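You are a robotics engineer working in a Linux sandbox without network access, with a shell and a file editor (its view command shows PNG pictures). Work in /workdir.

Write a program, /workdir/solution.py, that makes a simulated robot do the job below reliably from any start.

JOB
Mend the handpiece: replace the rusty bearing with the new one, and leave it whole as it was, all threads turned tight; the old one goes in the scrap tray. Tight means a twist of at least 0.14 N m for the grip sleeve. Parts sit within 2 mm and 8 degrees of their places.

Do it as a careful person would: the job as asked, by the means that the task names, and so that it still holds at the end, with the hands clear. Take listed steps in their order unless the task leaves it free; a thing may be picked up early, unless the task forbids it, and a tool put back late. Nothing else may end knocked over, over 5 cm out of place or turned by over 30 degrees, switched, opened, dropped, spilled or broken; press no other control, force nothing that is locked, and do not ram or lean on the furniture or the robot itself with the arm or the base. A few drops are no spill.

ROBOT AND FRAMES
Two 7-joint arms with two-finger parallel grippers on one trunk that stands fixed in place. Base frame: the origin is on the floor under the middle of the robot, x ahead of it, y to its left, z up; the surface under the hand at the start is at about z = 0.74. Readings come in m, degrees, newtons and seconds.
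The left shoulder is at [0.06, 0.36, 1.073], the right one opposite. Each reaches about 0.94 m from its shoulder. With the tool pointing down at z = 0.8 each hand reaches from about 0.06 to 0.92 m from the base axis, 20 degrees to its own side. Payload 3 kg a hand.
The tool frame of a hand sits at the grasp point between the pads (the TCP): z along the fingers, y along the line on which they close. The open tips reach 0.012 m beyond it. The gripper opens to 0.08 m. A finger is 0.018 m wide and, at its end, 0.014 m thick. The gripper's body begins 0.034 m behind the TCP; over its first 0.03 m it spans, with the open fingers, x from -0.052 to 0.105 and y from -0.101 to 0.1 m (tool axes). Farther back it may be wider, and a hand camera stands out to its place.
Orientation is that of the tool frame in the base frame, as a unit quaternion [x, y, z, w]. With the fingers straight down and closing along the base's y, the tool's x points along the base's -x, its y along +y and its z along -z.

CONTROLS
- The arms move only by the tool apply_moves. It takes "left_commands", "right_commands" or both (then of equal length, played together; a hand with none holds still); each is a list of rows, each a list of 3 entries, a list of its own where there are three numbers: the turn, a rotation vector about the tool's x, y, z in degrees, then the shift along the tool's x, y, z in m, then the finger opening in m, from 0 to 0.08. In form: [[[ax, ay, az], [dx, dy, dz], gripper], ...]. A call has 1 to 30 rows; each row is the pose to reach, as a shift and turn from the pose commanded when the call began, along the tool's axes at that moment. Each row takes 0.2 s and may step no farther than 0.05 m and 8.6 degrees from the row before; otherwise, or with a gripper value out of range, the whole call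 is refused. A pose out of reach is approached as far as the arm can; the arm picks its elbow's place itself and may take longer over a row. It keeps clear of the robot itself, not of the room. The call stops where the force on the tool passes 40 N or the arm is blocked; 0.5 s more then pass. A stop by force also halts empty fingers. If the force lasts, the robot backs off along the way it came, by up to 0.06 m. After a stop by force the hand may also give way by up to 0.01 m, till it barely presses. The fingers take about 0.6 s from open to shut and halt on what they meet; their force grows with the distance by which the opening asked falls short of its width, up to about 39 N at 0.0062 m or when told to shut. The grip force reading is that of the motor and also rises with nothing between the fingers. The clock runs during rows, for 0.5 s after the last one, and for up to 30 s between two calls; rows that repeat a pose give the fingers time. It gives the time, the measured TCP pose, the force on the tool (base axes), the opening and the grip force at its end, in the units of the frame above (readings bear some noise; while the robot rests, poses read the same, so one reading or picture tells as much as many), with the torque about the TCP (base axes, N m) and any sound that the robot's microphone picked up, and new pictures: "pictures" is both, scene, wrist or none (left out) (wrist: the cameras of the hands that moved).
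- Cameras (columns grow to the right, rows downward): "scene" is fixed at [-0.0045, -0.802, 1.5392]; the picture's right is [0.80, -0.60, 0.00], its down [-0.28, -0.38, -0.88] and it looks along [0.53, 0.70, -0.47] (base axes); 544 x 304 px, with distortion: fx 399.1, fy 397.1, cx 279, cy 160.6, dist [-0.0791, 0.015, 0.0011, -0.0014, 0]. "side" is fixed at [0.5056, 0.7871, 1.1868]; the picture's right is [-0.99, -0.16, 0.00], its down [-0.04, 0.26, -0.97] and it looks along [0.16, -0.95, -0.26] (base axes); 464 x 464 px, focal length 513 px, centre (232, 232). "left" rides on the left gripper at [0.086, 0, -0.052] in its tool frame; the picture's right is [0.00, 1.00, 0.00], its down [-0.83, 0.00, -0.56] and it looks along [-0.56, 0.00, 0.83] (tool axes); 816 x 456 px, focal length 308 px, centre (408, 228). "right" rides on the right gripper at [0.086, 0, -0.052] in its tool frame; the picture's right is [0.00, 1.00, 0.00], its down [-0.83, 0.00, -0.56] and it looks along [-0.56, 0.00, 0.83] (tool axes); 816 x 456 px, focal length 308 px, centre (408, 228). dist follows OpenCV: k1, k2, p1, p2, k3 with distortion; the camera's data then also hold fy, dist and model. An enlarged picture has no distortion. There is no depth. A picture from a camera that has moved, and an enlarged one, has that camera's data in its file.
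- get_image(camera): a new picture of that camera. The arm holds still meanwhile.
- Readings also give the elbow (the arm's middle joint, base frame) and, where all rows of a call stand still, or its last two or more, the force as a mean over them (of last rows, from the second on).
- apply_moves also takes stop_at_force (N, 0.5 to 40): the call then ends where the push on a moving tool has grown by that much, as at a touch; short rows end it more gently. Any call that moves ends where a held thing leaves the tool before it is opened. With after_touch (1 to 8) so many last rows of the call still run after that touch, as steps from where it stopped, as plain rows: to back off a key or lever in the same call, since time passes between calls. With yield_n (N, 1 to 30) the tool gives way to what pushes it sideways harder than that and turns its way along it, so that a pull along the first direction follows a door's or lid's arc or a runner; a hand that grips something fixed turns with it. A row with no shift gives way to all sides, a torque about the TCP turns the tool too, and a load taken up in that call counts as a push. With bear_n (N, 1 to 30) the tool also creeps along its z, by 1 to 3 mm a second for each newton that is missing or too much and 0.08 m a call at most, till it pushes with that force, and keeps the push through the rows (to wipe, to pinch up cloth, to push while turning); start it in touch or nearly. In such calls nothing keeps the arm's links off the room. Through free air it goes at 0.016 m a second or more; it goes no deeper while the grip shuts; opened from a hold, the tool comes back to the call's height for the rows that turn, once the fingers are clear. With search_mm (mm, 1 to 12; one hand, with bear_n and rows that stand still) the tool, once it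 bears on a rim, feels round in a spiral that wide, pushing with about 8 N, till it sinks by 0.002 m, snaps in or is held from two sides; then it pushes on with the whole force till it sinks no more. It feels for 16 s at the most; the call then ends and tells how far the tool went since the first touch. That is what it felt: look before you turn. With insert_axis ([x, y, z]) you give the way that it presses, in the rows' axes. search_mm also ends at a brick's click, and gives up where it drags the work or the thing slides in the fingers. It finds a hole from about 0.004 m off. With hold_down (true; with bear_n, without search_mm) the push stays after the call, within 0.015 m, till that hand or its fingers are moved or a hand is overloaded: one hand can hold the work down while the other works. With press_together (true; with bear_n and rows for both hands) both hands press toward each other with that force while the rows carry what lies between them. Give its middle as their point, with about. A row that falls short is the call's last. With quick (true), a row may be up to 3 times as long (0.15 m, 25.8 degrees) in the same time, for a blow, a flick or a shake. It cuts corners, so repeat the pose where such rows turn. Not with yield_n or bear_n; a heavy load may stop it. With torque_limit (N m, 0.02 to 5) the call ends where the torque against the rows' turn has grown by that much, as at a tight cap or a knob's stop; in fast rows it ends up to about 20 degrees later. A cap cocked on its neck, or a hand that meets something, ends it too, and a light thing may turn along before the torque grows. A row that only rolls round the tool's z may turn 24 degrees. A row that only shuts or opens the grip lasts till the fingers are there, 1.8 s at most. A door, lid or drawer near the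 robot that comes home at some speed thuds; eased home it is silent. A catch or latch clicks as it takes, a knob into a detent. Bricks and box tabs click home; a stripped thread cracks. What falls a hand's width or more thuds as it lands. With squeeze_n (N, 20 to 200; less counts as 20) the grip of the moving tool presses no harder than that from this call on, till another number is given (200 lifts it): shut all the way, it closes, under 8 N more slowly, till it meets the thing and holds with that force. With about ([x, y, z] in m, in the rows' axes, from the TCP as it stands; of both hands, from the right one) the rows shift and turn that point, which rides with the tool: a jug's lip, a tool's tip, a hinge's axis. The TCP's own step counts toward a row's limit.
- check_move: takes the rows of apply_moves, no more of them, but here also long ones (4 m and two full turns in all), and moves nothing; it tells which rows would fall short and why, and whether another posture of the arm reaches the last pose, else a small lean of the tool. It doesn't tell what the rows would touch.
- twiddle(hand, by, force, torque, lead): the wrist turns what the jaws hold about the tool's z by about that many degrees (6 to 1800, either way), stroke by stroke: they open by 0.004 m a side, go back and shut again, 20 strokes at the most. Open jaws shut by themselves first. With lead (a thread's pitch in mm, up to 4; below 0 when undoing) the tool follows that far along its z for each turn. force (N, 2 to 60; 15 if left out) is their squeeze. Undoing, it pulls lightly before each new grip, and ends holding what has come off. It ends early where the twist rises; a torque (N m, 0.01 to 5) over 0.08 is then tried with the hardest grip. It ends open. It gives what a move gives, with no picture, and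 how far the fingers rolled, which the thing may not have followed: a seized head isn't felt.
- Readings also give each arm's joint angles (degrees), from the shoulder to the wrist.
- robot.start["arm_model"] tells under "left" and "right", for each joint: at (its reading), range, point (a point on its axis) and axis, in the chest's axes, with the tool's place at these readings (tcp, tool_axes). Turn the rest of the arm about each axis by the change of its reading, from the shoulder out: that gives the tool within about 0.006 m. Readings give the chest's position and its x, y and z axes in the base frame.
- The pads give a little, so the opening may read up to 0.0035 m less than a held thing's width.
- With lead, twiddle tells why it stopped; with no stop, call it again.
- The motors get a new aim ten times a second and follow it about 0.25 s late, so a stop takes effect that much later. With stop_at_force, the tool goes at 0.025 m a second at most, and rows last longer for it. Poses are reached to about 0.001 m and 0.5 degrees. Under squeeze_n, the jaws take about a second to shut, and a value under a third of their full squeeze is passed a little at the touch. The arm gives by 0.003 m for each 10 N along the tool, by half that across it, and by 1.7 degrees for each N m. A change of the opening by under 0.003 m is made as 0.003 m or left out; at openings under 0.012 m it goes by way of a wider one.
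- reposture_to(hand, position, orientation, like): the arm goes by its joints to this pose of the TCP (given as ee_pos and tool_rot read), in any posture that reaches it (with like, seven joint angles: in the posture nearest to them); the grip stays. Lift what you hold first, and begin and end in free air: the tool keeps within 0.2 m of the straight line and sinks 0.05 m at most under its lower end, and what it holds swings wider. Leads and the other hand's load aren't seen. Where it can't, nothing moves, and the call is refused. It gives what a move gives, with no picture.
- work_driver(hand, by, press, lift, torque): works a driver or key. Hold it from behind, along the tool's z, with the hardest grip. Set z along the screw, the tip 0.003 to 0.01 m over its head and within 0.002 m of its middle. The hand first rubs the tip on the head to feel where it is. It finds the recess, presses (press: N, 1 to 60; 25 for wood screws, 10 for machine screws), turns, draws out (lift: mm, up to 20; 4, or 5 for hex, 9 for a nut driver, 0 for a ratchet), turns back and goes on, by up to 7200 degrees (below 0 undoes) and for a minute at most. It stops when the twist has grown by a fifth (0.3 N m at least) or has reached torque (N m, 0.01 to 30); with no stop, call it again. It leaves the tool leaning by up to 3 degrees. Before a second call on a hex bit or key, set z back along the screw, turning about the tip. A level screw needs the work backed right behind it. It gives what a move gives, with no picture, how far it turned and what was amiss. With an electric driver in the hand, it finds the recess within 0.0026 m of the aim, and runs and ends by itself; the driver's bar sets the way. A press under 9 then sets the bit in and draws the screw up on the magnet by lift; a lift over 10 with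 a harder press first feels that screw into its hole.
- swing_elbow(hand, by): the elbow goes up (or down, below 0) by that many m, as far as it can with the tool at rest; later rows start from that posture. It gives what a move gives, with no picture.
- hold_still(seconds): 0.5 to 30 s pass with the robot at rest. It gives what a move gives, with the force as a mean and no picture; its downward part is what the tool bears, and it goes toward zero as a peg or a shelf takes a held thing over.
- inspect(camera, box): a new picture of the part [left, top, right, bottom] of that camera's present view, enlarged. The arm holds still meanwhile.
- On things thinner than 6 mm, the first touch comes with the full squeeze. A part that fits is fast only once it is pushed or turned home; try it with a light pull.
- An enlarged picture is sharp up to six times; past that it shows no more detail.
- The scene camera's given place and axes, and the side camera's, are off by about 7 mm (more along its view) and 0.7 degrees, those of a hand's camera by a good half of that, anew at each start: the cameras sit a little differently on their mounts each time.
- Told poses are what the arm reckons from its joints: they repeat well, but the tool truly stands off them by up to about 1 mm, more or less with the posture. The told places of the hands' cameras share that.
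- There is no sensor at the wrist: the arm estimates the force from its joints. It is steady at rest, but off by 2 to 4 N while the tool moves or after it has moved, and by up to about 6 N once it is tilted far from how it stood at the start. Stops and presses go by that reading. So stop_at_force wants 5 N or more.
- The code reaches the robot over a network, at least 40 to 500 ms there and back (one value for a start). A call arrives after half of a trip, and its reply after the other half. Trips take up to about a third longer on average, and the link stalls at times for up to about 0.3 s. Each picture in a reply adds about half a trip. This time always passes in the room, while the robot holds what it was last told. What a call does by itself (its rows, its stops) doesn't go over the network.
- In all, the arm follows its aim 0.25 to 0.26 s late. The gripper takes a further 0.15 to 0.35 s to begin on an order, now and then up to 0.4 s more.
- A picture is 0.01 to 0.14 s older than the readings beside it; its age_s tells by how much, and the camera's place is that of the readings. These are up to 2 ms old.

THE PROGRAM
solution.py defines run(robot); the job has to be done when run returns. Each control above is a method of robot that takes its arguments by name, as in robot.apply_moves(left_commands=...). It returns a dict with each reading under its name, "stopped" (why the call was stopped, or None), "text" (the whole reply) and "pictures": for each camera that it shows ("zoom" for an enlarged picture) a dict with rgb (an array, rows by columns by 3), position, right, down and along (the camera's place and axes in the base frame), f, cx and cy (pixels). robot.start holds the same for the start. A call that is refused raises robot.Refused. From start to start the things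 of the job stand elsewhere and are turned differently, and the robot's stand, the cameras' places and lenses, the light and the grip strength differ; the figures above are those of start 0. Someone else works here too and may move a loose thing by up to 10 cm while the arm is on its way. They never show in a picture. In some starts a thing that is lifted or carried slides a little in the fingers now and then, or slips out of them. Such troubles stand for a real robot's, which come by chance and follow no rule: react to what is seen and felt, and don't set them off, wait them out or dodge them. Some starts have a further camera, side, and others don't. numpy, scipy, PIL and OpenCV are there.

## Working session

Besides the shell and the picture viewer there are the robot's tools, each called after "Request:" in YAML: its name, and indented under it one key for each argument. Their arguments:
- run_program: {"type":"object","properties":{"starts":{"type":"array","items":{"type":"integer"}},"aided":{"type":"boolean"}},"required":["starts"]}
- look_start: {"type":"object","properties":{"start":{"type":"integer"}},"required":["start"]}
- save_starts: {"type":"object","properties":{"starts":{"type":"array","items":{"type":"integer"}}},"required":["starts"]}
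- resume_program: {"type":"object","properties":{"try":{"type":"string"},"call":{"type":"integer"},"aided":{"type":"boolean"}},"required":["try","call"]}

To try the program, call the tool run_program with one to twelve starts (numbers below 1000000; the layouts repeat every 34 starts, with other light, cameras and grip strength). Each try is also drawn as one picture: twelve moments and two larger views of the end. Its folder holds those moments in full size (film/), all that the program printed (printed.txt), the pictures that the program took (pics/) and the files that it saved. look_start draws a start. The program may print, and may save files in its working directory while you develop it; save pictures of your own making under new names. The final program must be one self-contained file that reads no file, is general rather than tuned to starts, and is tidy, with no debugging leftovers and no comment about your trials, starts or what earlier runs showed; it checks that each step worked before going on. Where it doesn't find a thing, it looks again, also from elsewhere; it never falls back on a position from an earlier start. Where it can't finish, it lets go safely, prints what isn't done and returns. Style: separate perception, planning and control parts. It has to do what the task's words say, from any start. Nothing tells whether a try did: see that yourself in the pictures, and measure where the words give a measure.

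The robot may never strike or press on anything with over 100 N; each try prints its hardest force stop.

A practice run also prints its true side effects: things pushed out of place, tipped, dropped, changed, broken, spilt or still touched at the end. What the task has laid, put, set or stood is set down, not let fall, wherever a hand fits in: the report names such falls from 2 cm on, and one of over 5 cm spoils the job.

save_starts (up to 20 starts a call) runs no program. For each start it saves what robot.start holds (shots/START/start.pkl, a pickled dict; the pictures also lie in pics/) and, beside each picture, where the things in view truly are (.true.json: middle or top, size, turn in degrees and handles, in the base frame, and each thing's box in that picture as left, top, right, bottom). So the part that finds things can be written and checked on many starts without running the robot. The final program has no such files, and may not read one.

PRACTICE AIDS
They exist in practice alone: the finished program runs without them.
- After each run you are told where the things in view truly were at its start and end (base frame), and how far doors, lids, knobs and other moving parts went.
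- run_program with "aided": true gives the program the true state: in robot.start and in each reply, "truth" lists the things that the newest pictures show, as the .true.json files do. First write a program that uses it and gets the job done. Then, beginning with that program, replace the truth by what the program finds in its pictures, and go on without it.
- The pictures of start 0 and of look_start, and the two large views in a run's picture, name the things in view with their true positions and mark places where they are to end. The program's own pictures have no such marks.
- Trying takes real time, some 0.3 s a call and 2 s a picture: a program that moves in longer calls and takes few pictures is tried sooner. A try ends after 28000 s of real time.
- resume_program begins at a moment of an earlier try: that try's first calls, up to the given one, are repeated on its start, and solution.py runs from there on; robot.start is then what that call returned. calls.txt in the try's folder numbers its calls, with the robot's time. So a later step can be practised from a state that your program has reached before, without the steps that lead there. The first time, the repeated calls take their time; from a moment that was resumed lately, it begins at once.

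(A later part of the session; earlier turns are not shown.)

```bash
cd /workdir && ls dev dev/src dev/src_v1 && wc -l dev/src/*.py && cat dev/build.sh && cat dev/src/00_head.py dev/src/10_shapes.py dev/src/15_parts.py
```

```text
dev:
base.py
build.sh
cal1.py
cal2.py
cal3.py
cal4.py
cal5.py
cal6.py
cal7.py
debug.py
lib.py
mk.sh
mounts.json
src
src_v1
t.py
t1.py
t2.py
t3.py
t_tear.py
x1.py
x2.py

dev/src:
00_head.py
10_shapes.py
15_parts.py
20_fit.py
25_table.py
28_locate.py
40_plan.py
50_control.py
60_job.py

dev/src_v1:
00_head.py
10_shapes.py
15_parts.py
20_fit.py
25_table.py
28_locate.py
40_plan.py
50_control.py
60_job.py
  118 dev/src/00_head.py
  147 dev/src/10_shapes.py
   73 dev/src/15_parts.py
  197 dev/src/20_fit.py
  127 dev/src/25_table.py
  100 dev/src/28_locate.py
  292 dev/src/40_plan.py
  175 dev/src/50_control.py
  460 dev/src/60_job.py
 1689 total
#!/bin/bash
cd /workdir/dev
if [ "$1" = final ]; then cat src/*.py > ../solution.py; else cat src/*.py debug.py $1 > ../solution.py; fi
python3 -m pyflakes ../solution.py 2>/dev/null | head; python3 -c "import ast;ast.parse(open('/workdir/solution.py').read())"; wc -l ../solution.py
"""Replace the rusty bearing of a handpiece and leave the handpiece whole.

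The file has five parts: geometry and the shapes of the things, perception, planning, control,
and the job itself.  Lengths are in metres and angles in degrees unless a name says otherwise.
"""
from copy import copy
from dataclasses import dataclass, field, replace
from functools import cached_property
from itertools import islice

import cv2
import numpy as np
from scipy import ndimage
from scipy.spatial.transform import Rotation

# ======================================================================================
# Geometry
# ======================================================================================

MM = 0.001
UP = np.array([0.0, 0.0, 1.0])
TABLE_Z = 0.74


def unit(v):
    v = np.asarray(v, float)
    return v / np.maximum(np.linalg.norm(v, axis=-1, keepdims=True), 1e-12)


def norm(v):
    return float(np.linalg.norm(v))


def turned(vector):
    """Rotation matrix of a rotation vector."""
    return Rotation.from_rotvec(vector, degrees=True).as_matrix()


def turn_of(matrix):
    """Rotation vector of a rotation matrix."""
    return Rotation.from_matrix(matrix).as_rotvec(degrees=True)


def angle_between(a, b):
    return float(np.degrees(np.arccos(np.clip(unit(a) @ unit(b), -1, 1))))


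def aligning(a, b):
    """The smallest rotation that takes the direction a to the direction b."""
    pivot = np.cross(a, b)
    if norm(pivot) < 1e-9:
        pivot = np.cross(a, [0.3, 0.5, 0.8])
    return turned(unit(pivot) * angle_between(a, b))


def at_height(point, z):
    return np.array([point[0], point[1], z], float)


def heading(vector):
    return float(np.degrees(np.arctan2(vector[1], vector[0])))


def towards(angle):
    return np.array([np.cos(np.radians(angle)), np.sin(np.radians(angle)), 0.0])


def wrapped(angle):
    return (angle + 180.0) % 360.0 - 180.0


def lattice(*axes):
    """All combinations of the given coordinates, one point a row."""
    return np.stack(np.meshgrid(*axes, indexing='ij'), -1).reshape(-1, len(axes)).astype(float)


def span(reach, step):
    """Values from -reach to reach, zero among them."""
    count = int(round(reach / step))
    return np.arange(-count, count + 1) * step


@dataclass(frozen=True)
class Pose:
    p: np.ndarray
    R: np.ndarray = field(default_factory=lambda: np.eye(3))

    @property
    def axis(self):
        return self.R[:, 2]

    @property
    def is_upright(self):
        return self.axis[2] > 0.7

    def place(self, points):
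        return np.asarray(points, float) @ self.R.T + self.p

    def local(self, points):
        return (np.asarray(points, float) - self.p) @ self.R

    def inverse(self):
        return Pose(-self.p @ self.R, self.R.T)

    def __matmul__(self, other):
        return Pose(self.place(other.p), self.R @ other.R)

    def shifted(self, vector):
        return Pose(self.p + vector, self.R)

    def raised(self, height):
        return self.shifted(height * UP)

    def at_height(self, z):
        return Pose(at_height(self.p, z), self.R)

    def swung(self, rotation, pivot):
        return Pose(pivot + rotation @ (self.p - pivot), rotation @ self.R)


# ======================================================================================
# Shapes
# ======================================================================================

class Shape:
    """Something whose edges can be looked for in a picture."""
    spins = [0]         # turns about its z axis that look different
    spin_sd = 0.0
    size_sd = 0.015
    black = False


class TurnedShape(Shape):
    """A body of revolution about its z axis, with its foot at the origin.

    All lists hold (radius, height) in mm: `outside` runs up the outside, `bore` down the
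    inside, and `rings` are further circles that show as edges.
    """
    CELL = 0.1 * MM

    def __init__(self, outside, bore, rings, black=False):
        self.black = black
        self.outside = np.array(outside, float) * MM
        self.rings = np.array(rings, float).reshape(-1, 2) * MM
        self.radius, self.length = self.outside.max(0)
        self.middle = UP * self.length / 2
        self.spacing = float(np.clip(self.radius / 9, 0.45 * MM, 1.2 * MM))
        section = np.vstack([self.outside, np.array(bore, float) * MM])
        section[section[:, 0] == 0, 0] = -MM
        solid = np.zeros((int(self.length / self.CELL) + 6, int(self.radius / self.CELL) + 6), np.uint8)
        cv2.fillPoly(solid, [np.rint(section / self.CELL).astype(np.int32) + (0, 2)], 1)
        self.solid = cv2.erode(solid, np.ones((5, 5), np.uint8)) > 0

    def contains(self, points):
        column = (np.hypot(points[..., 0], points[..., 1]) / self.CELL + 0.5).astype(int)
        row = (points[..., 2] / self.CELL + 2.5).astype(int)
        return self.solid[row.clip(0, self.solid.shape[0] - 1), column.clip(0, self.solid.shape[1] - 1)]

    def lowest(self, pose):
        """The height of its lowest point in a pose."""
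        radii, heights = self.outside.T
        return pose.p[2] + (heights * pose.axis[2] - radii * norm(pose.axis[:2])).min()

    def lying(self, place, angle):
        """Its pose when it lies on its side over a point of a surface, with its top toward a heading."""
        return Pose(place + self.radius * UP - towards(angle) * self.length / 2, aligning(UP, towards(angle)))

    def arc(self, radius, height, start, end):
        count = int(round(abs(end - start) * radius / self.spacing))
        angles = start + (np.arange(count) + 0.5) / max(count, 1) * (end - start)
        cos, sin = np.cos(angles), np.sin(angles)
        return np.column_stack([radius * cos, radius * sin, height + 0 * cos]), np.column_stack([-sin, cos, 0 * cos])

    def silhouette(self, eye):
        """Lines along the flanks where they turn away from the eye, joined by arcs."""
        bearing, distance = np.arctan2(eye[1], eye[0]), max(np.hypot(eye[0], eye[1]), 1e-6)
        corners = np.vstack([[0, self.outside[0, 1]], self.outside, [0, self.length]])
        pieces, previous = [], None
        for (r0, h0), (r1, h1) in zip(corners, corners[1:]):
            cosine = (r0 + (r1 - r0) / max(h1 - h0, 1e-9) * (eye[2] - h0)) / distance
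            half = np.arccos(np.clip(cosine, -1, 1))
            for sign in (-1, 1):
                if previous is not None:
                    pieces.append(self.arc(r0, h0, bearing + sign * previous, bearing + sign * half))
                if abs(cosine) < 0.99:
                    outward = towards(np.degrees(bearing + sign * half))
                    pieces.append(straight(r0 * outward + h0 * UP, r1 * outward + h1 * UP, 1.3 * self.spacing))
            previous = half
        return pieces

    def outline(self, eye):
        """Points and tangents of the edges that can be seen from a place."""
        pieces = self.silhouette(eye) + [self.arc(radius, height, 0, 2 * np.pi) for radius, height in self.rings]
        points, tangents = (np.vstack(column) for column in zip(*pieces))
        depths = np.arange(0.6 * MM, min(self.length + 2 * self.radius, 0.04), 0.7 * MM)
        hidden = self.contains(points[:, None] + depths[:, None] * unit(eye - points)[:, None]).any(1)
        return points[~hidden], tangents[~hidden]


class CoilShape(Shape):
    """A spring about its z axis, with its foot at the origin and some of each end wound flat.  Sizes in mm."""
    spins, spin_sd, black = range(0, 360, 30), 20.0, True

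    def __init__(self, radius, length, wire, turns, flat):
        self.radius, self.length, self.wire = radius * MM, length * MM, wire * MM / 2
        self.middle = UP * self.length / 2
        wound = np.linspace(0, turns, 200)
        heights = np.interp(wound, [flat, turns - flat], [1.4 * self.wire, self.length - 1.4 * self.wire])
        self.line = np.array([(self.radius - self.wire) * towards(360 * turn) for turn in wound]) + np.outer(heights, UP)

    def outline(self, eye):
        """Points and tangents of the edges that stand against the background."""
        tangents = unit(np.gradient(self.line, axis=0))
        aside = self.wire * unit(np.cross(tangents, eye - self.line))
        points = np.vstack([self.line + aside, self.line - aside])
        offsets = self.line - points[:, None]
        along = np.einsum('ijk,ik->ij', offsets, unit(eye - points))
        hidden = ((abs(along) > 2 * self.wire) & ((offsets ** 2).sum(2) - along ** 2 < 1.4 * self.wire ** 2)).any(1)
        return points[~hidden], np.vstack([tangents, tangents])[~hidden]


class WireShape(Shape):
    """A shape given by pieces of edge that are always in sight."""
    size_sd = 0.0

    def __init__(self, pieces):
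        self.points, self.tangents = (np.vstack(column) for column in zip(*pieces))
        self.middle = self.points.mean(0)

    def outline(self, eye):
        return self.points, self.tangents


def straight(start, end, spacing):
    """Points and tangents along a straight edge."""
    count = int(round(norm(end - start) / spacing))
    shares = (np.arange(count)[:, None] + 0.5) / max(count, 1)
    return start + shares * (end - start), np.tile(unit(end - start), (count, 1))


# Edges of one fingertip in the tool frame (mm), with y counted from the face of its pad.
FINGER_EDGES = np.array([
    [(9.09, 9.52, -5.0), (9.09, 9.48, 9.0)], [(9.09, 14.46, -5.0), (9.09, 14.24, 9.0)],
    [(-6.5, 8.0, -6.18), (9.0, 8.03, -6.18)], [(-6.76, 0.8, -6.5), (-7.16, 8.0, -6.5)],
    [(8.75, 1.0, -5.36), (8.75, 8.3, -5.39)], [(8.75, 1.0, 9.67), (8.75, 14.0, 9.95)]]) * MM
FINGER_BLOCKS = [lattice((-9.3, 9.3), (-0.4, 15), (-6.5, 10)) * MM,
                 np.vstack([lattice((-10, 10), (8, 17), [-6]), lattice((-10, 10), (19, 28), [-30])]) * MM]
CAMERA_MOUNT = Pose(np.array([86.6, 0, -52.4]) * MM,
                    Rotation.from_matrix([[0, -0.8263, -0.5633], [1, 0, 0], [0, -0.5633, 0.8263]]).as_matrix())


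def on_both_fingers(points, opening):
    return [(points + (0, opening / 2, 0)) * (1, side, 1) for side in (1, -1)]


def finger_shape(opening):
    return WireShape([straight(*edge, 0.7 * MM) for edges in on_both_fingers(FINGER_EDGES, opening) for edge in edges])


# Length, width and height of the larger things.
PLATE_SIZE = (0.100, 0.075, 0.005)
CLAMP_SIZE = (0.056, 0.056, 0.046)
BLOCK_SIZE = (0.060, 0.034, 0.020)
TRAY_SIZE = (0.100, 0.080, 0.022)
CARD_SIZE = (0.420, 0.193, 0.265)


def bearing_shape(radius, height, seal_outer, seal_inner):
    edge = radius - 0.27
    return TurnedShape([(edge, 0), (radius, 0.27), (radius, height - 0.27), (edge, height)],
                       [(3.2, height), (3.2, 0)], [(ring, height) for ring in (edge, seal_outer, seal_inner, 3.2)])


def bur_shape(shank_from):
    """The bur, leaving out the end of the shank that is sunk in something."""
    head = [(2.1, 33.9), (3, 35.3), (3, 43.3), (2.48, 45.5), (1.64, 47.5), (0.86, 48.8)]
    return TurnedShape([(1.17, shank_from), (1.17, 33.8)] + head, [(0, 48.8), (0, shank_from)], [(1.17, 30.4)])


@dataclass(frozen=True, eq=False)
class Part:
    name: str
    shape: TurnedShape
    seat: float                 # height of its foot in the whole handpiece
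    mouth: float                # height of its foot when it first meets the handpiece on the way on
    grip: float                 # height of the TCP over its foot when it is taken standing
    waist: float                # distance from its foot to where it is taken lying
    reversible: bool = False    # both of its ends are alike
    sure: float = 0.42          # the support from which a fit of its shape is believed

    @property
    def width(self):
        return 2 * self.shape.radius

    @property
    def opening(self):
        return self.width + 0.011


SPINDLE_TOP = 0.882
CONE_TOP = 0.890
HANDPIECE_TOP = 0.917
LOWEST_TCP_OVER_SPINDLE = 0.8485
HOLE_DEPTH = 0.015
TRAY_FLOOR = 0.744
CARD_LEAN = 30.0

BUR = Part('bur', bur_shape(0), seat=0.868, mouth=CONE_TOP, grip=0.0425, waist=0.0393)
CONE = Part('nose cone',
            TurnedShape([(11.5, 0), (11.5, 10.9), (4.6, 26.4), (3.8, 27)], [(1.9, 27), (1.9, 22), (4, 20), (9, 6), (9, 0)],
                        [(1.9, 27), (9, 0), (11.5, 0)]),
            seat=0.863, mouth=0.869, grip=0.014, waist=0.0065, sure=0.6)
SLEEVE = Part('grip sleeve',
              TurnedShape([(13.5, 0), (13.5, 23.2), (11.46, 48), (8.96, 48), (8.96, 54)],
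                          [(7.85, 54), (7.85, 40), (11, 10), (11, 0)],
                          [(11.46, 48), (8.96, 48), (8.96, 54), (7.85, 54), (11, 0), (13.5, 0)]),
              seat=0.815, mouth=0.833, grip=0.0355, waist=0.02)
FRONT_BEARING = Part('front bearing', bearing_shape(7.5, 6.05, 6.13, 4.77),
                     seat=0.855, mouth=SPINDLE_TOP, grip=0.013, waist=0.003, reversible=True)
SPRING = Part('spring',
              TurnedShape([(5.2, 0.2), (5.75, 0.45), (5.95, 1), (5.95, 9), (5.75, 9.55), (5.2, 9.8)],
                          [(0, 9.8), (0, 0.2)], [], black=True),
              seat=0.845, mouth=SPINDLE_TOP, grip=0.0135, waist=0.005, reversible=True)
SPACER = Part('spacer',
              TurnedShape([(5.7, 0), (6, 0.3), (6, 11.7), (5.7, 12)], [(3.27, 12), (3.27, 0)],
                          [(3.27, 12), (5.7, 12), (6, 11.7)]),
              seat=0.833, mouth=SPINDLE_TOP, grip=0.0165, waist=0.006, reversible=True)
RUSTY_BEARING = Part('rusty bearing', bearing_shape(8.5, 7, 7.1, 4.72),
                     seat=0.826, mouth=SPINDLE_TOP, grip=0.0135, waist=0.0035, reversible=True)
NEW_BEARING = replace(RUSTY_BEARING, name='new bearing')
BEARINGS = (FRONT_BEARING, RUSTY_BEARING, NEW_BEARING)

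HELD_SPRING = CoilShape(5.95, 10, 1.47, 4, 0.6)      # light only shows between its coils when it is held up
SUNK_BUR = bur_shape(23)
SEAL_POINTS = np.array([0.0059 * towards(angle) + 0.007 * UP for angle in range(0, 360, 20)])
HOLE_PLACES = lattice([-0.018, 0, 0.018], [0], [BLOCK_SIZE[2]])
HOLES = WireShape([(place + points, tangents) for place in HOLE_PLACES
                   for points, tangents in [SUNK_BUR.arc(1.75 * MM, 0, 0, 2 * np.pi)]])
```

```bash
cd /workdir && cat dev/src/20_fit.py dev/src/25_table.py
```

```text
# ======================================================================================
# Perception: fitting shapes to the edges in a picture
# ======================================================================================

class View:
    """A picture, the pose of its camera, and the outlines of what stands in front of the scene."""

    def __init__(self, picture, mount_error=Pose(np.zeros(3))):
        self.rgb = np.asarray(picture['rgb'], np.float32)
        axes = np.column_stack([picture['right'], picture['down'], picture['along']])
        self.told = Pose(np.asarray(picture['position'], float), Rotation.from_matrix(axes).as_matrix())
        self.camera = self.told @ mount_error
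        self.tool = self.told @ CAMERA_MOUNT.inverse()
        self.table_tint = np.zeros(3)
        self.f = float(picture['f'])
        self.centre = np.array([picture['cx'], picture['cy']], float) - 0.5
        self.blind = np.zeros(self.rgb.shape[:2], np.uint8)

    def project(self, points):
        local = self.camera.local(points)
        return self.centre + self.f * local[..., :2] / np.maximum(local[..., 2:], 1e-3)

    def on_level(self, pixels, z):
        """Where the rays through the pixels meet a horizontal plane."""
        slopes = (np.asarray(pixels, float) - self.centre) / self.f
        rays = np.concatenate([slopes, np.ones_like(slopes[..., :1])], -1) @ self.camera.R.T
        return self.camera.p + rays * (z - self.camera.p[2]) / np.minimum(rays[..., 2:], -1e-3)

    def pixels_per_metre(self, point):
        return self.f / max(self.camera.local(point)[2], 0.02)

    def cover(self, corners):
        """Mark the outline of a convex body as hiding what lies behind it."""
        hull = cv2.convexHull(np.clip(self.project(corners), -9999, 9999).astype(np.int32))
        cv2.fillConvexPoly(self.blind, hull, 1)

    def ignoring(self, bodies):
        view = copy(self)
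        view.blind = self.blind.copy()
        for corners in bodies:
            view.cover(corners)
        return view

    def shows(self, pixels, border=3):
        height, width = self.blind.shape
        u, v = np.moveaxis(np.rint(pixels).astype(int), -1, 0)
        inside = (u >= border) & (u < width - border) & (v >= border) & (v < height - border)
        return inside & (self.blind[v.clip(0, height - 1), u.clip(0, width - 1)] == 0)

    def silhouettes(self, point):
        """A coarser view that only tells black things from the rest, with the gleams on them wiped out."""
        per_mm = self.pixels_per_metre(point) * MM
        scale = min(1.0, 5 / per_mm)
        matt = cv2.morphologyEx(self.smooth.max(2), cv2.MORPH_OPEN, disc(0.3 * per_mm))
        shade = np.interp(matt / np.exp(self.table_tint[2]), [0.35, 0.7], [0, 30]).astype(np.float32)
        view = copy(self)
        view.rgb = cv2.resize(np.dstack([shade] * 3), None, fx=scale, fy=scale, interpolation=cv2.INTER_AREA)
        view.blind = cv2.resize(self.blind, None, fx=scale, fy=scale, interpolation=cv2.INTER_NEAREST)
        view.f, view.centre = self.f * scale, (self.centre + 0.5) * scale - 0.5
        for name in ('smooth', 'edges'):
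            vars(view).pop(name, None)
        return view

    @cached_property
    def smooth(self):
        return cv2.GaussianBlur(self.rgb, (0, 0), 0.8)

    def colours(self, points):
        pixels = self.project(points)
        return sample(self.smooth, pixels[self.shows(pixels)][None])[0] if self.shows(pixels).any() else np.zeros((0, 3))

    @cached_property
    def edges(self):
        """Edge strength and doubled edge angle as a vector field, and the grain of the picture."""
        image = cv2.GaussianBlur(self.rgb, (0, 0), 1.3)
        gu, gv = (cv2.Sobel(image, cv2.CV_32F, *order, scale=1 / 8) for order in ((1, 0), (0, 1)))
        vectors = np.dstack([(gu * gu - gv * gv).sum(2), 2 * (gu * gv).sum(2)])
        power = np.linalg.norm(vectors, axis=2)
        strength = np.sqrt(power)
        grain = max(float(np.percentile(strength, 40)), 0.25)
        ridge = np.clip(strength - cv2.GaussianBlur(strength, (0, 0), 2.5) * 0.8, 0, None)
        vectors *= (ridge / (ridge + 2.5 * grain) / (power + 1e-6) * (self.blind == 0))[..., None]
        return vectors.astype(np.float32), grain


def disc(radius):
    size = 2 * max(1, int(round(radius))) + 1
    return cv2.getStructuringElement(cv2.MORPH_ELLIPSE, (size, size))


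def sample(image, pixels):
    """Interpolated values of an image at a two-dimensional array of pixels."""
    return cv2.remap(image, np.asarray(pixels, np.float32), None, cv2.INTER_LINEAR, borderMode=cv2.BORDER_CONSTANT)


def projected_outline(shape, pose, view):
    """Points on the visible edges of a shape, their pixels, and the edge normals in the picture."""
    points, tangents = shape.outline(pose.local(view.camera.p))
    points, tangents = pose.place(points), tangents @ pose.R.T
    pixels = view.project(points)
    along = unit(view.project(points + 1e-4 * tangents) - pixels)
    return points, pixels, np.column_stack([-along[:, 1], along[:, 0]])


def search_shape(shape, view, pose, offsets, step, keep=3):
    """The shifts of a pose, out of a lattice of the given step, where its edges match best, with their scores."""
    points, _, normals = projected_outline(shape, pose, view)
    thinned = slice(None, None, max(1, len(points) // 140))
    points, normals = points[thinned], normals[thinned]
    wanted = np.column_stack([normals[:, 0] ** 2 - normals[:, 1] ** 2, 2 * normals[:, 0] * normals[:, 1]])
    blur = max(0.45 * step * view.pixels_per_metre(pose.p), 0.6)
    vectors = cv2.GaussianBlur(view.edges[0], (0, 0), blur)
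    scores = np.concatenate([(sample(vectors, view.project(points + chunk[:, None])) * wanted).sum(2).mean(1)
                             for chunk in np.array_split(offsets, 1 + len(offsets) // 4000)])
    best = []
    while len(best) < keep and np.isfinite(scores.max()):
        offset = offsets[scores.argmax()]
        best.append((scores.max(), pose.shifted(offset)))
        scores[np.linalg.norm(offsets - offset, axis=1) < 3.1 * step] = -np.inf
    return best


def match_edges(view, pixels, normals, reach):
    """For each point: how far along its normal the likeliest edge lies, and how distinct it is."""
    steps = span(reach + 1.5, 0.5)
    lines = pixels[:, None] + steps[:, None] * normals[:, None]
    along = np.column_stack([normals[:, 1], -normals[:, 0]])[:, None]
    profile = sum(sample(view.smooth, lines + shift * along) for shift in (-1.5, 0, 1.5)) / 3
    slope = np.linalg.norm(profile[:, 3:] - profile[:, :-3], axis=2) / 1.5
    steps = (steps[3:] + steps[:-3]) / 2
    peaks = (slope[:, 1:-1] > slope[:, :-2]) & (slope[:, 1:-1] >= slope[:, 2:])
    distinct = np.clip(slope[:, 1:-1] - 1.5 * view.edges[1], 0, None)
    distinct = distinct / (distinct + 3 * view.edges[1]) * peaks
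    best = (distinct * np.exp(-0.5 * (steps[1:-1] / (0.8 * reach)) ** 2)).argmax(1)
    rows = np.arange(len(pixels))
    before, peak, after = (slope[rows, best + k] for k in range(3))
    fraction = np.clip(0.5 * (before - after) / np.minimum(before - 2 * peak + after, -1e-6), -0.5, 0.5)
    return steps[best + 1] + 0.5 * fraction, distinct[rows, best]


@dataclass
class Fit:
    pose: Pose
    support: float      # share of the shape's visible edges that the pictures bear out
    seen: float         # share of the shape's edges that lie in the pictures


def refine_shape(shape, views, pose, shift_sd, turn_sd, basis=np.eye(3), reach=6.0):
    """Slide a shape onto the edges.  The spreads, along the basis, say how freely it may move.

    The shape may also spin about its axis, and seem a little larger or smaller than it is.
    """
    spread = np.maximum([*shift_sd, *np.radians([*turn_sd, shape.spin_sd]), shape.size_sd], 1e-7)
    moved, support, seen = np.zeros(8), 0.0, 0.0
    for radius in [max(reach * share, 1.5) for share in (1, 0.8, 0.6, 0.45, 0.3, 0.3, 0.25)]:
        pivot, pivots = pose.place(shape.middle), np.vstack([basis.T, pose.axis])
        slopes, gaps, weights, total = [], [], [], 0
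        for view in views:
            points, pixels, normals = projected_outline(shape, pose, view)
            total += len(points)
            shown = view.shows(pixels)
            if not shown.any():
                continue
            points, pixels, normals = points[shown], pixels[shown], normals[shown]
            gap, weight = match_edges(view, pixels, normals, radius)
            motions = [*basis.T, *(np.cross(axis, points - pivot) for axis in pivots), points - pivot]
            slopes.append(np.column_stack([((view.project(points + 1e-5 * motion) - pixels) * normals).sum(1) / 1e-5
                                           for motion in motions]))
            gaps.append(gap)
            weights.append(weight)
        if sum(map(len, gaps)) < 12:
            return Fit(pose, 0.0, 0.0)
        slope, gap, weight = np.vstack(slopes) * spread, np.concatenate(gaps), np.concatenate(weights)
        step = np.zeros(8)
        for _ in range(4):
            trust = 0.25 * weight / (1 + ((gap - slope @ step) / (0.4 * radius)) ** 2) ** 2
            step = np.linalg.solve(slope.T @ (slope * trust[:, None]) + np.eye(8), slope.T @ (trust * gap) - moved)
        moved[:7] += step[:7]
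        support = float(np.mean(np.minimum(1.6 * weight, 1) * np.exp(-0.5 * (gap - slope @ step) ** 2)))
        seen = len(gap) / total
        step = step * spread
        pose = pose.swung(turned(np.degrees(step[3:7] @ pivots)), pivot).shifted(basis @ step[:3])
    return Fit(pose, support, seen)


def locate_shape(shape, view, guesses, offsets, step, shift_sd, turn_sd=(0, 0, 0), basis=np.eye(3), keep=5):
    """Search round each guess, refine the best matches, and return the best fit."""
    if shape.black:
        view = view.silhouettes(guesses[0].p)
    spun = [Pose(guess.p, guess.R @ turned(spin * UP)) for guess in guesses for spin in shape.spins]
    matches = sorted((match for pose in spun for match in search_shape(shape, view, pose, offsets, step)),
                     key=lambda match: -match[0])
    reach = float(np.clip(1.2 * step * view.pixels_per_metre(guesses[0].p), 3, 14))
    fits = [refine_shape(shape, [view], pose, shift_sd, turn_sd, basis, reach) for _, pose in matches[:max(keep, len(shape.spins))]]
    return max(fits, key=lambda fit: fit.support * min(1.0, 0.5 + fit.seen))


# ======================================================================================
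# Perception: telling the things on the table by their colours
# ======================================================================================

def tint_of(rgb):
    """Logarithms of red over green, of blue over green, and of green."""
    red, green, blue = np.moveaxis(np.log(rgb + 6.0), -1, 0)
    return np.stack([red - green, blue - green, green], -1)


def table_tint(view):
    """The tint of the table, which fills most of the space before the robot."""
    colours = view.colours(lattice(np.arange(0.5, 0.86, 0.01), span(0.35, 0.01), [TABLE_Z]))
    return np.median(tint_of(colours if len(colours) else view.rgb.reshape(-1, 3)), 0)


# The tests take tints from which the table's tint has been subtracted.
def is_table(red, blue, light):
    return (abs(red) < 0.07) & (blue > -0.2) & (blue < 0.09) & (light > -0.9)


def is_blue(red, blue, light):
    return (blue > 0.14) & (blue - red > 0.15)


def is_red(red, blue, light):
    return (red > 0.5) & (blue > -0.1)


def is_wood(red, blue, light):
    return (red > 0.13) & (blue < -0.13) & (light > -0.9)


def is_paper(red, blue, light):
    return (red > 0.09) & (blue > -0.08) & (light > -0.3)


@dataclass
class Patch:
    """The rectangle round a connected area; its long side lies along the x axis of its pose."""
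    pose: Pose
    length: float
    width: float
    table_around: float


class TopView:
    """Pictures laid onto a horizontal plane, one layer for each."""

    def __init__(self, views, centre, reach, cell, z=TABLE_Z):
        steps = span(reach, cell)
        self.cell = cell
        self.points = (at_height(centre, z) + lattice(steps, steps, [0])).reshape(len(steps), len(steps), 3)
        pixels = [view.project(self.points) for view in views]
        self.shown = np.array([view.shows(where) for view, where in zip(views, pixels)])
        self.tints = np.array([tint_of(sample(view.smooth, where)) - view.table_tint
                               for view, where in zip(views, pixels)])
        self.table = self.anywhere(is_table)

    def anywhere(self, test):
        return (test(*np.moveaxis(self.tints, -1, 0)) & self.shown).any(0)

    def disc(self, radius):
        return disc(radius / self.cell)

    def patches(self, mask, gap):
        """The connected areas of a mask, with narrow gaps bridged."""
        labels, count = ndimage.label(cv2.morphologyEx(mask.astype(np.uint8), cv2.MORPH_CLOSE, self.disc(gap)))
        patches = []
        for label in np.nonzero(np.bincount(labels.ravel())[1:] >= 4)[0] + 1:
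            area = labels == label
            centre, sides, angle = cv2.minAreaRect((self.points[area][:, :2] / MM).astype(np.float32))
            inner, outer = (cv2.dilate(area.astype(np.uint8), self.disc(radius)) for radius in (0.006, 0.016))
            ring = (outer > inner) & self.shown.any(0)
            pose = Pose(at_height(np.array(centre) * MM, TABLE_Z), turned(UP * (angle + 90 * (sides[1] > sides[0]))))
            patches.append(Patch(pose, max(sides) * MM + self.cell, min(sides) * MM + self.cell,
                                 float(self.table[ring].mean()) if ring.any() else 0.0))
        return patches


def find_rectangle(views, centre, reach, test, size):
    """Pose of the flat-topped thing of a given colour and size that stands on the table, or None."""
    length, width, height = size
    top = TopView(views, centre, reach, 2 * MM, TABLE_Z + 0.8 * height)
    rated = [(abs(np.log(patch.length / length)) + abs(np.log(patch.width / width)) + 1 - patch.table_around, patch)
             for patch in top.patches(top.anywhere(test) & ~top.table, 3 * MM) if patch.table_around > 0.35]
    misfit, patch = min(rated, key=lambda pair: pair[0], default=(np.inf, None))
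    return patch.pose if misfit < 1.1 else None


def find_card(views, centre):
    """Pose of the front edge of the card's foot, with x pointing into the card, or None."""
    top = TopView(views, centre, 0.5, 4 * MM)
    paper = (top.anywhere(is_paper) & ~top.table).astype(np.float32)
    table = top.table.astype(np.float32)
    half = CARD_SIZE[0] / 2
    behind = lattice([0.004, 0.008], span(half - 0.005, 0.012), [0])
    before = np.vstack([lattice([-0.004, -0.008], span(half - 0.005, 0.012), [0]),
                        lattice([0.002], [-half - 0.02, -half - 0.012, half + 0.012, half + 0.02] * 5, [0])])
    border = (cv2.dilate(table, top.disc(top.cell)) * paper > 0) & (np.linalg.norm(top.points - centre, axis=2) < 0.35)
    feet = top.points[border]
    best, pose = 0.62, None
    for angle in np.arange(0, 360, 1.5):
        rotation = turned(UP * angle)
        facing = feet[(feet - centre) @ rotation[:, 0] > 0.05]
        if len(facing):
            scores = np.prod([sample(layer, (facing[:, None] + probes @ rotation.T - top.points[0, 0])[..., 1::-1]
                                     / top.cell).mean(1) for layer, probes in ((paper, behind), (table, before))], 0)
            if scores.max() > best:
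                best, pose = scores.max(), Pose(facing[scores.argmax()], rotation)
    return pose


def find_strays(views, known_bodies, centre, reach):
    """Patches where something other than the known things stands out from the table, the nearest first."""
    top = TopView([view.ignoring(known_bodies) for view in views], centre, reach, 1.5 * MM, TABLE_Z + 0.003)
    odd = []
    for tints, shown in zip(top.tints, top.shown):
        coarse = ndimage.median_filter(tints[::4, ::4], (9, 9, 1))
        contrast = abs(tints - cv2.resize(coarse, tints.shape[1::-1])) / (0.06, 0.07, 0.3)
        odd.append((contrast.max(2) > 1) | ~is_table(*np.moveaxis(tints, -1, 0)) | ~shown)
    in_the_open = cv2.erode(top.shown.any(0).astype(np.uint8), top.disc(0.005)) > 0
    patches = [patch for patch in top.patches(np.all(odd, 0) & in_the_open, 2 * MM)
               if 0.005 < patch.length < 0.15 and patch.table_around > 0.55]
    return sorted(patches, key=lambda patch: norm(patch.pose.p - centre))
```

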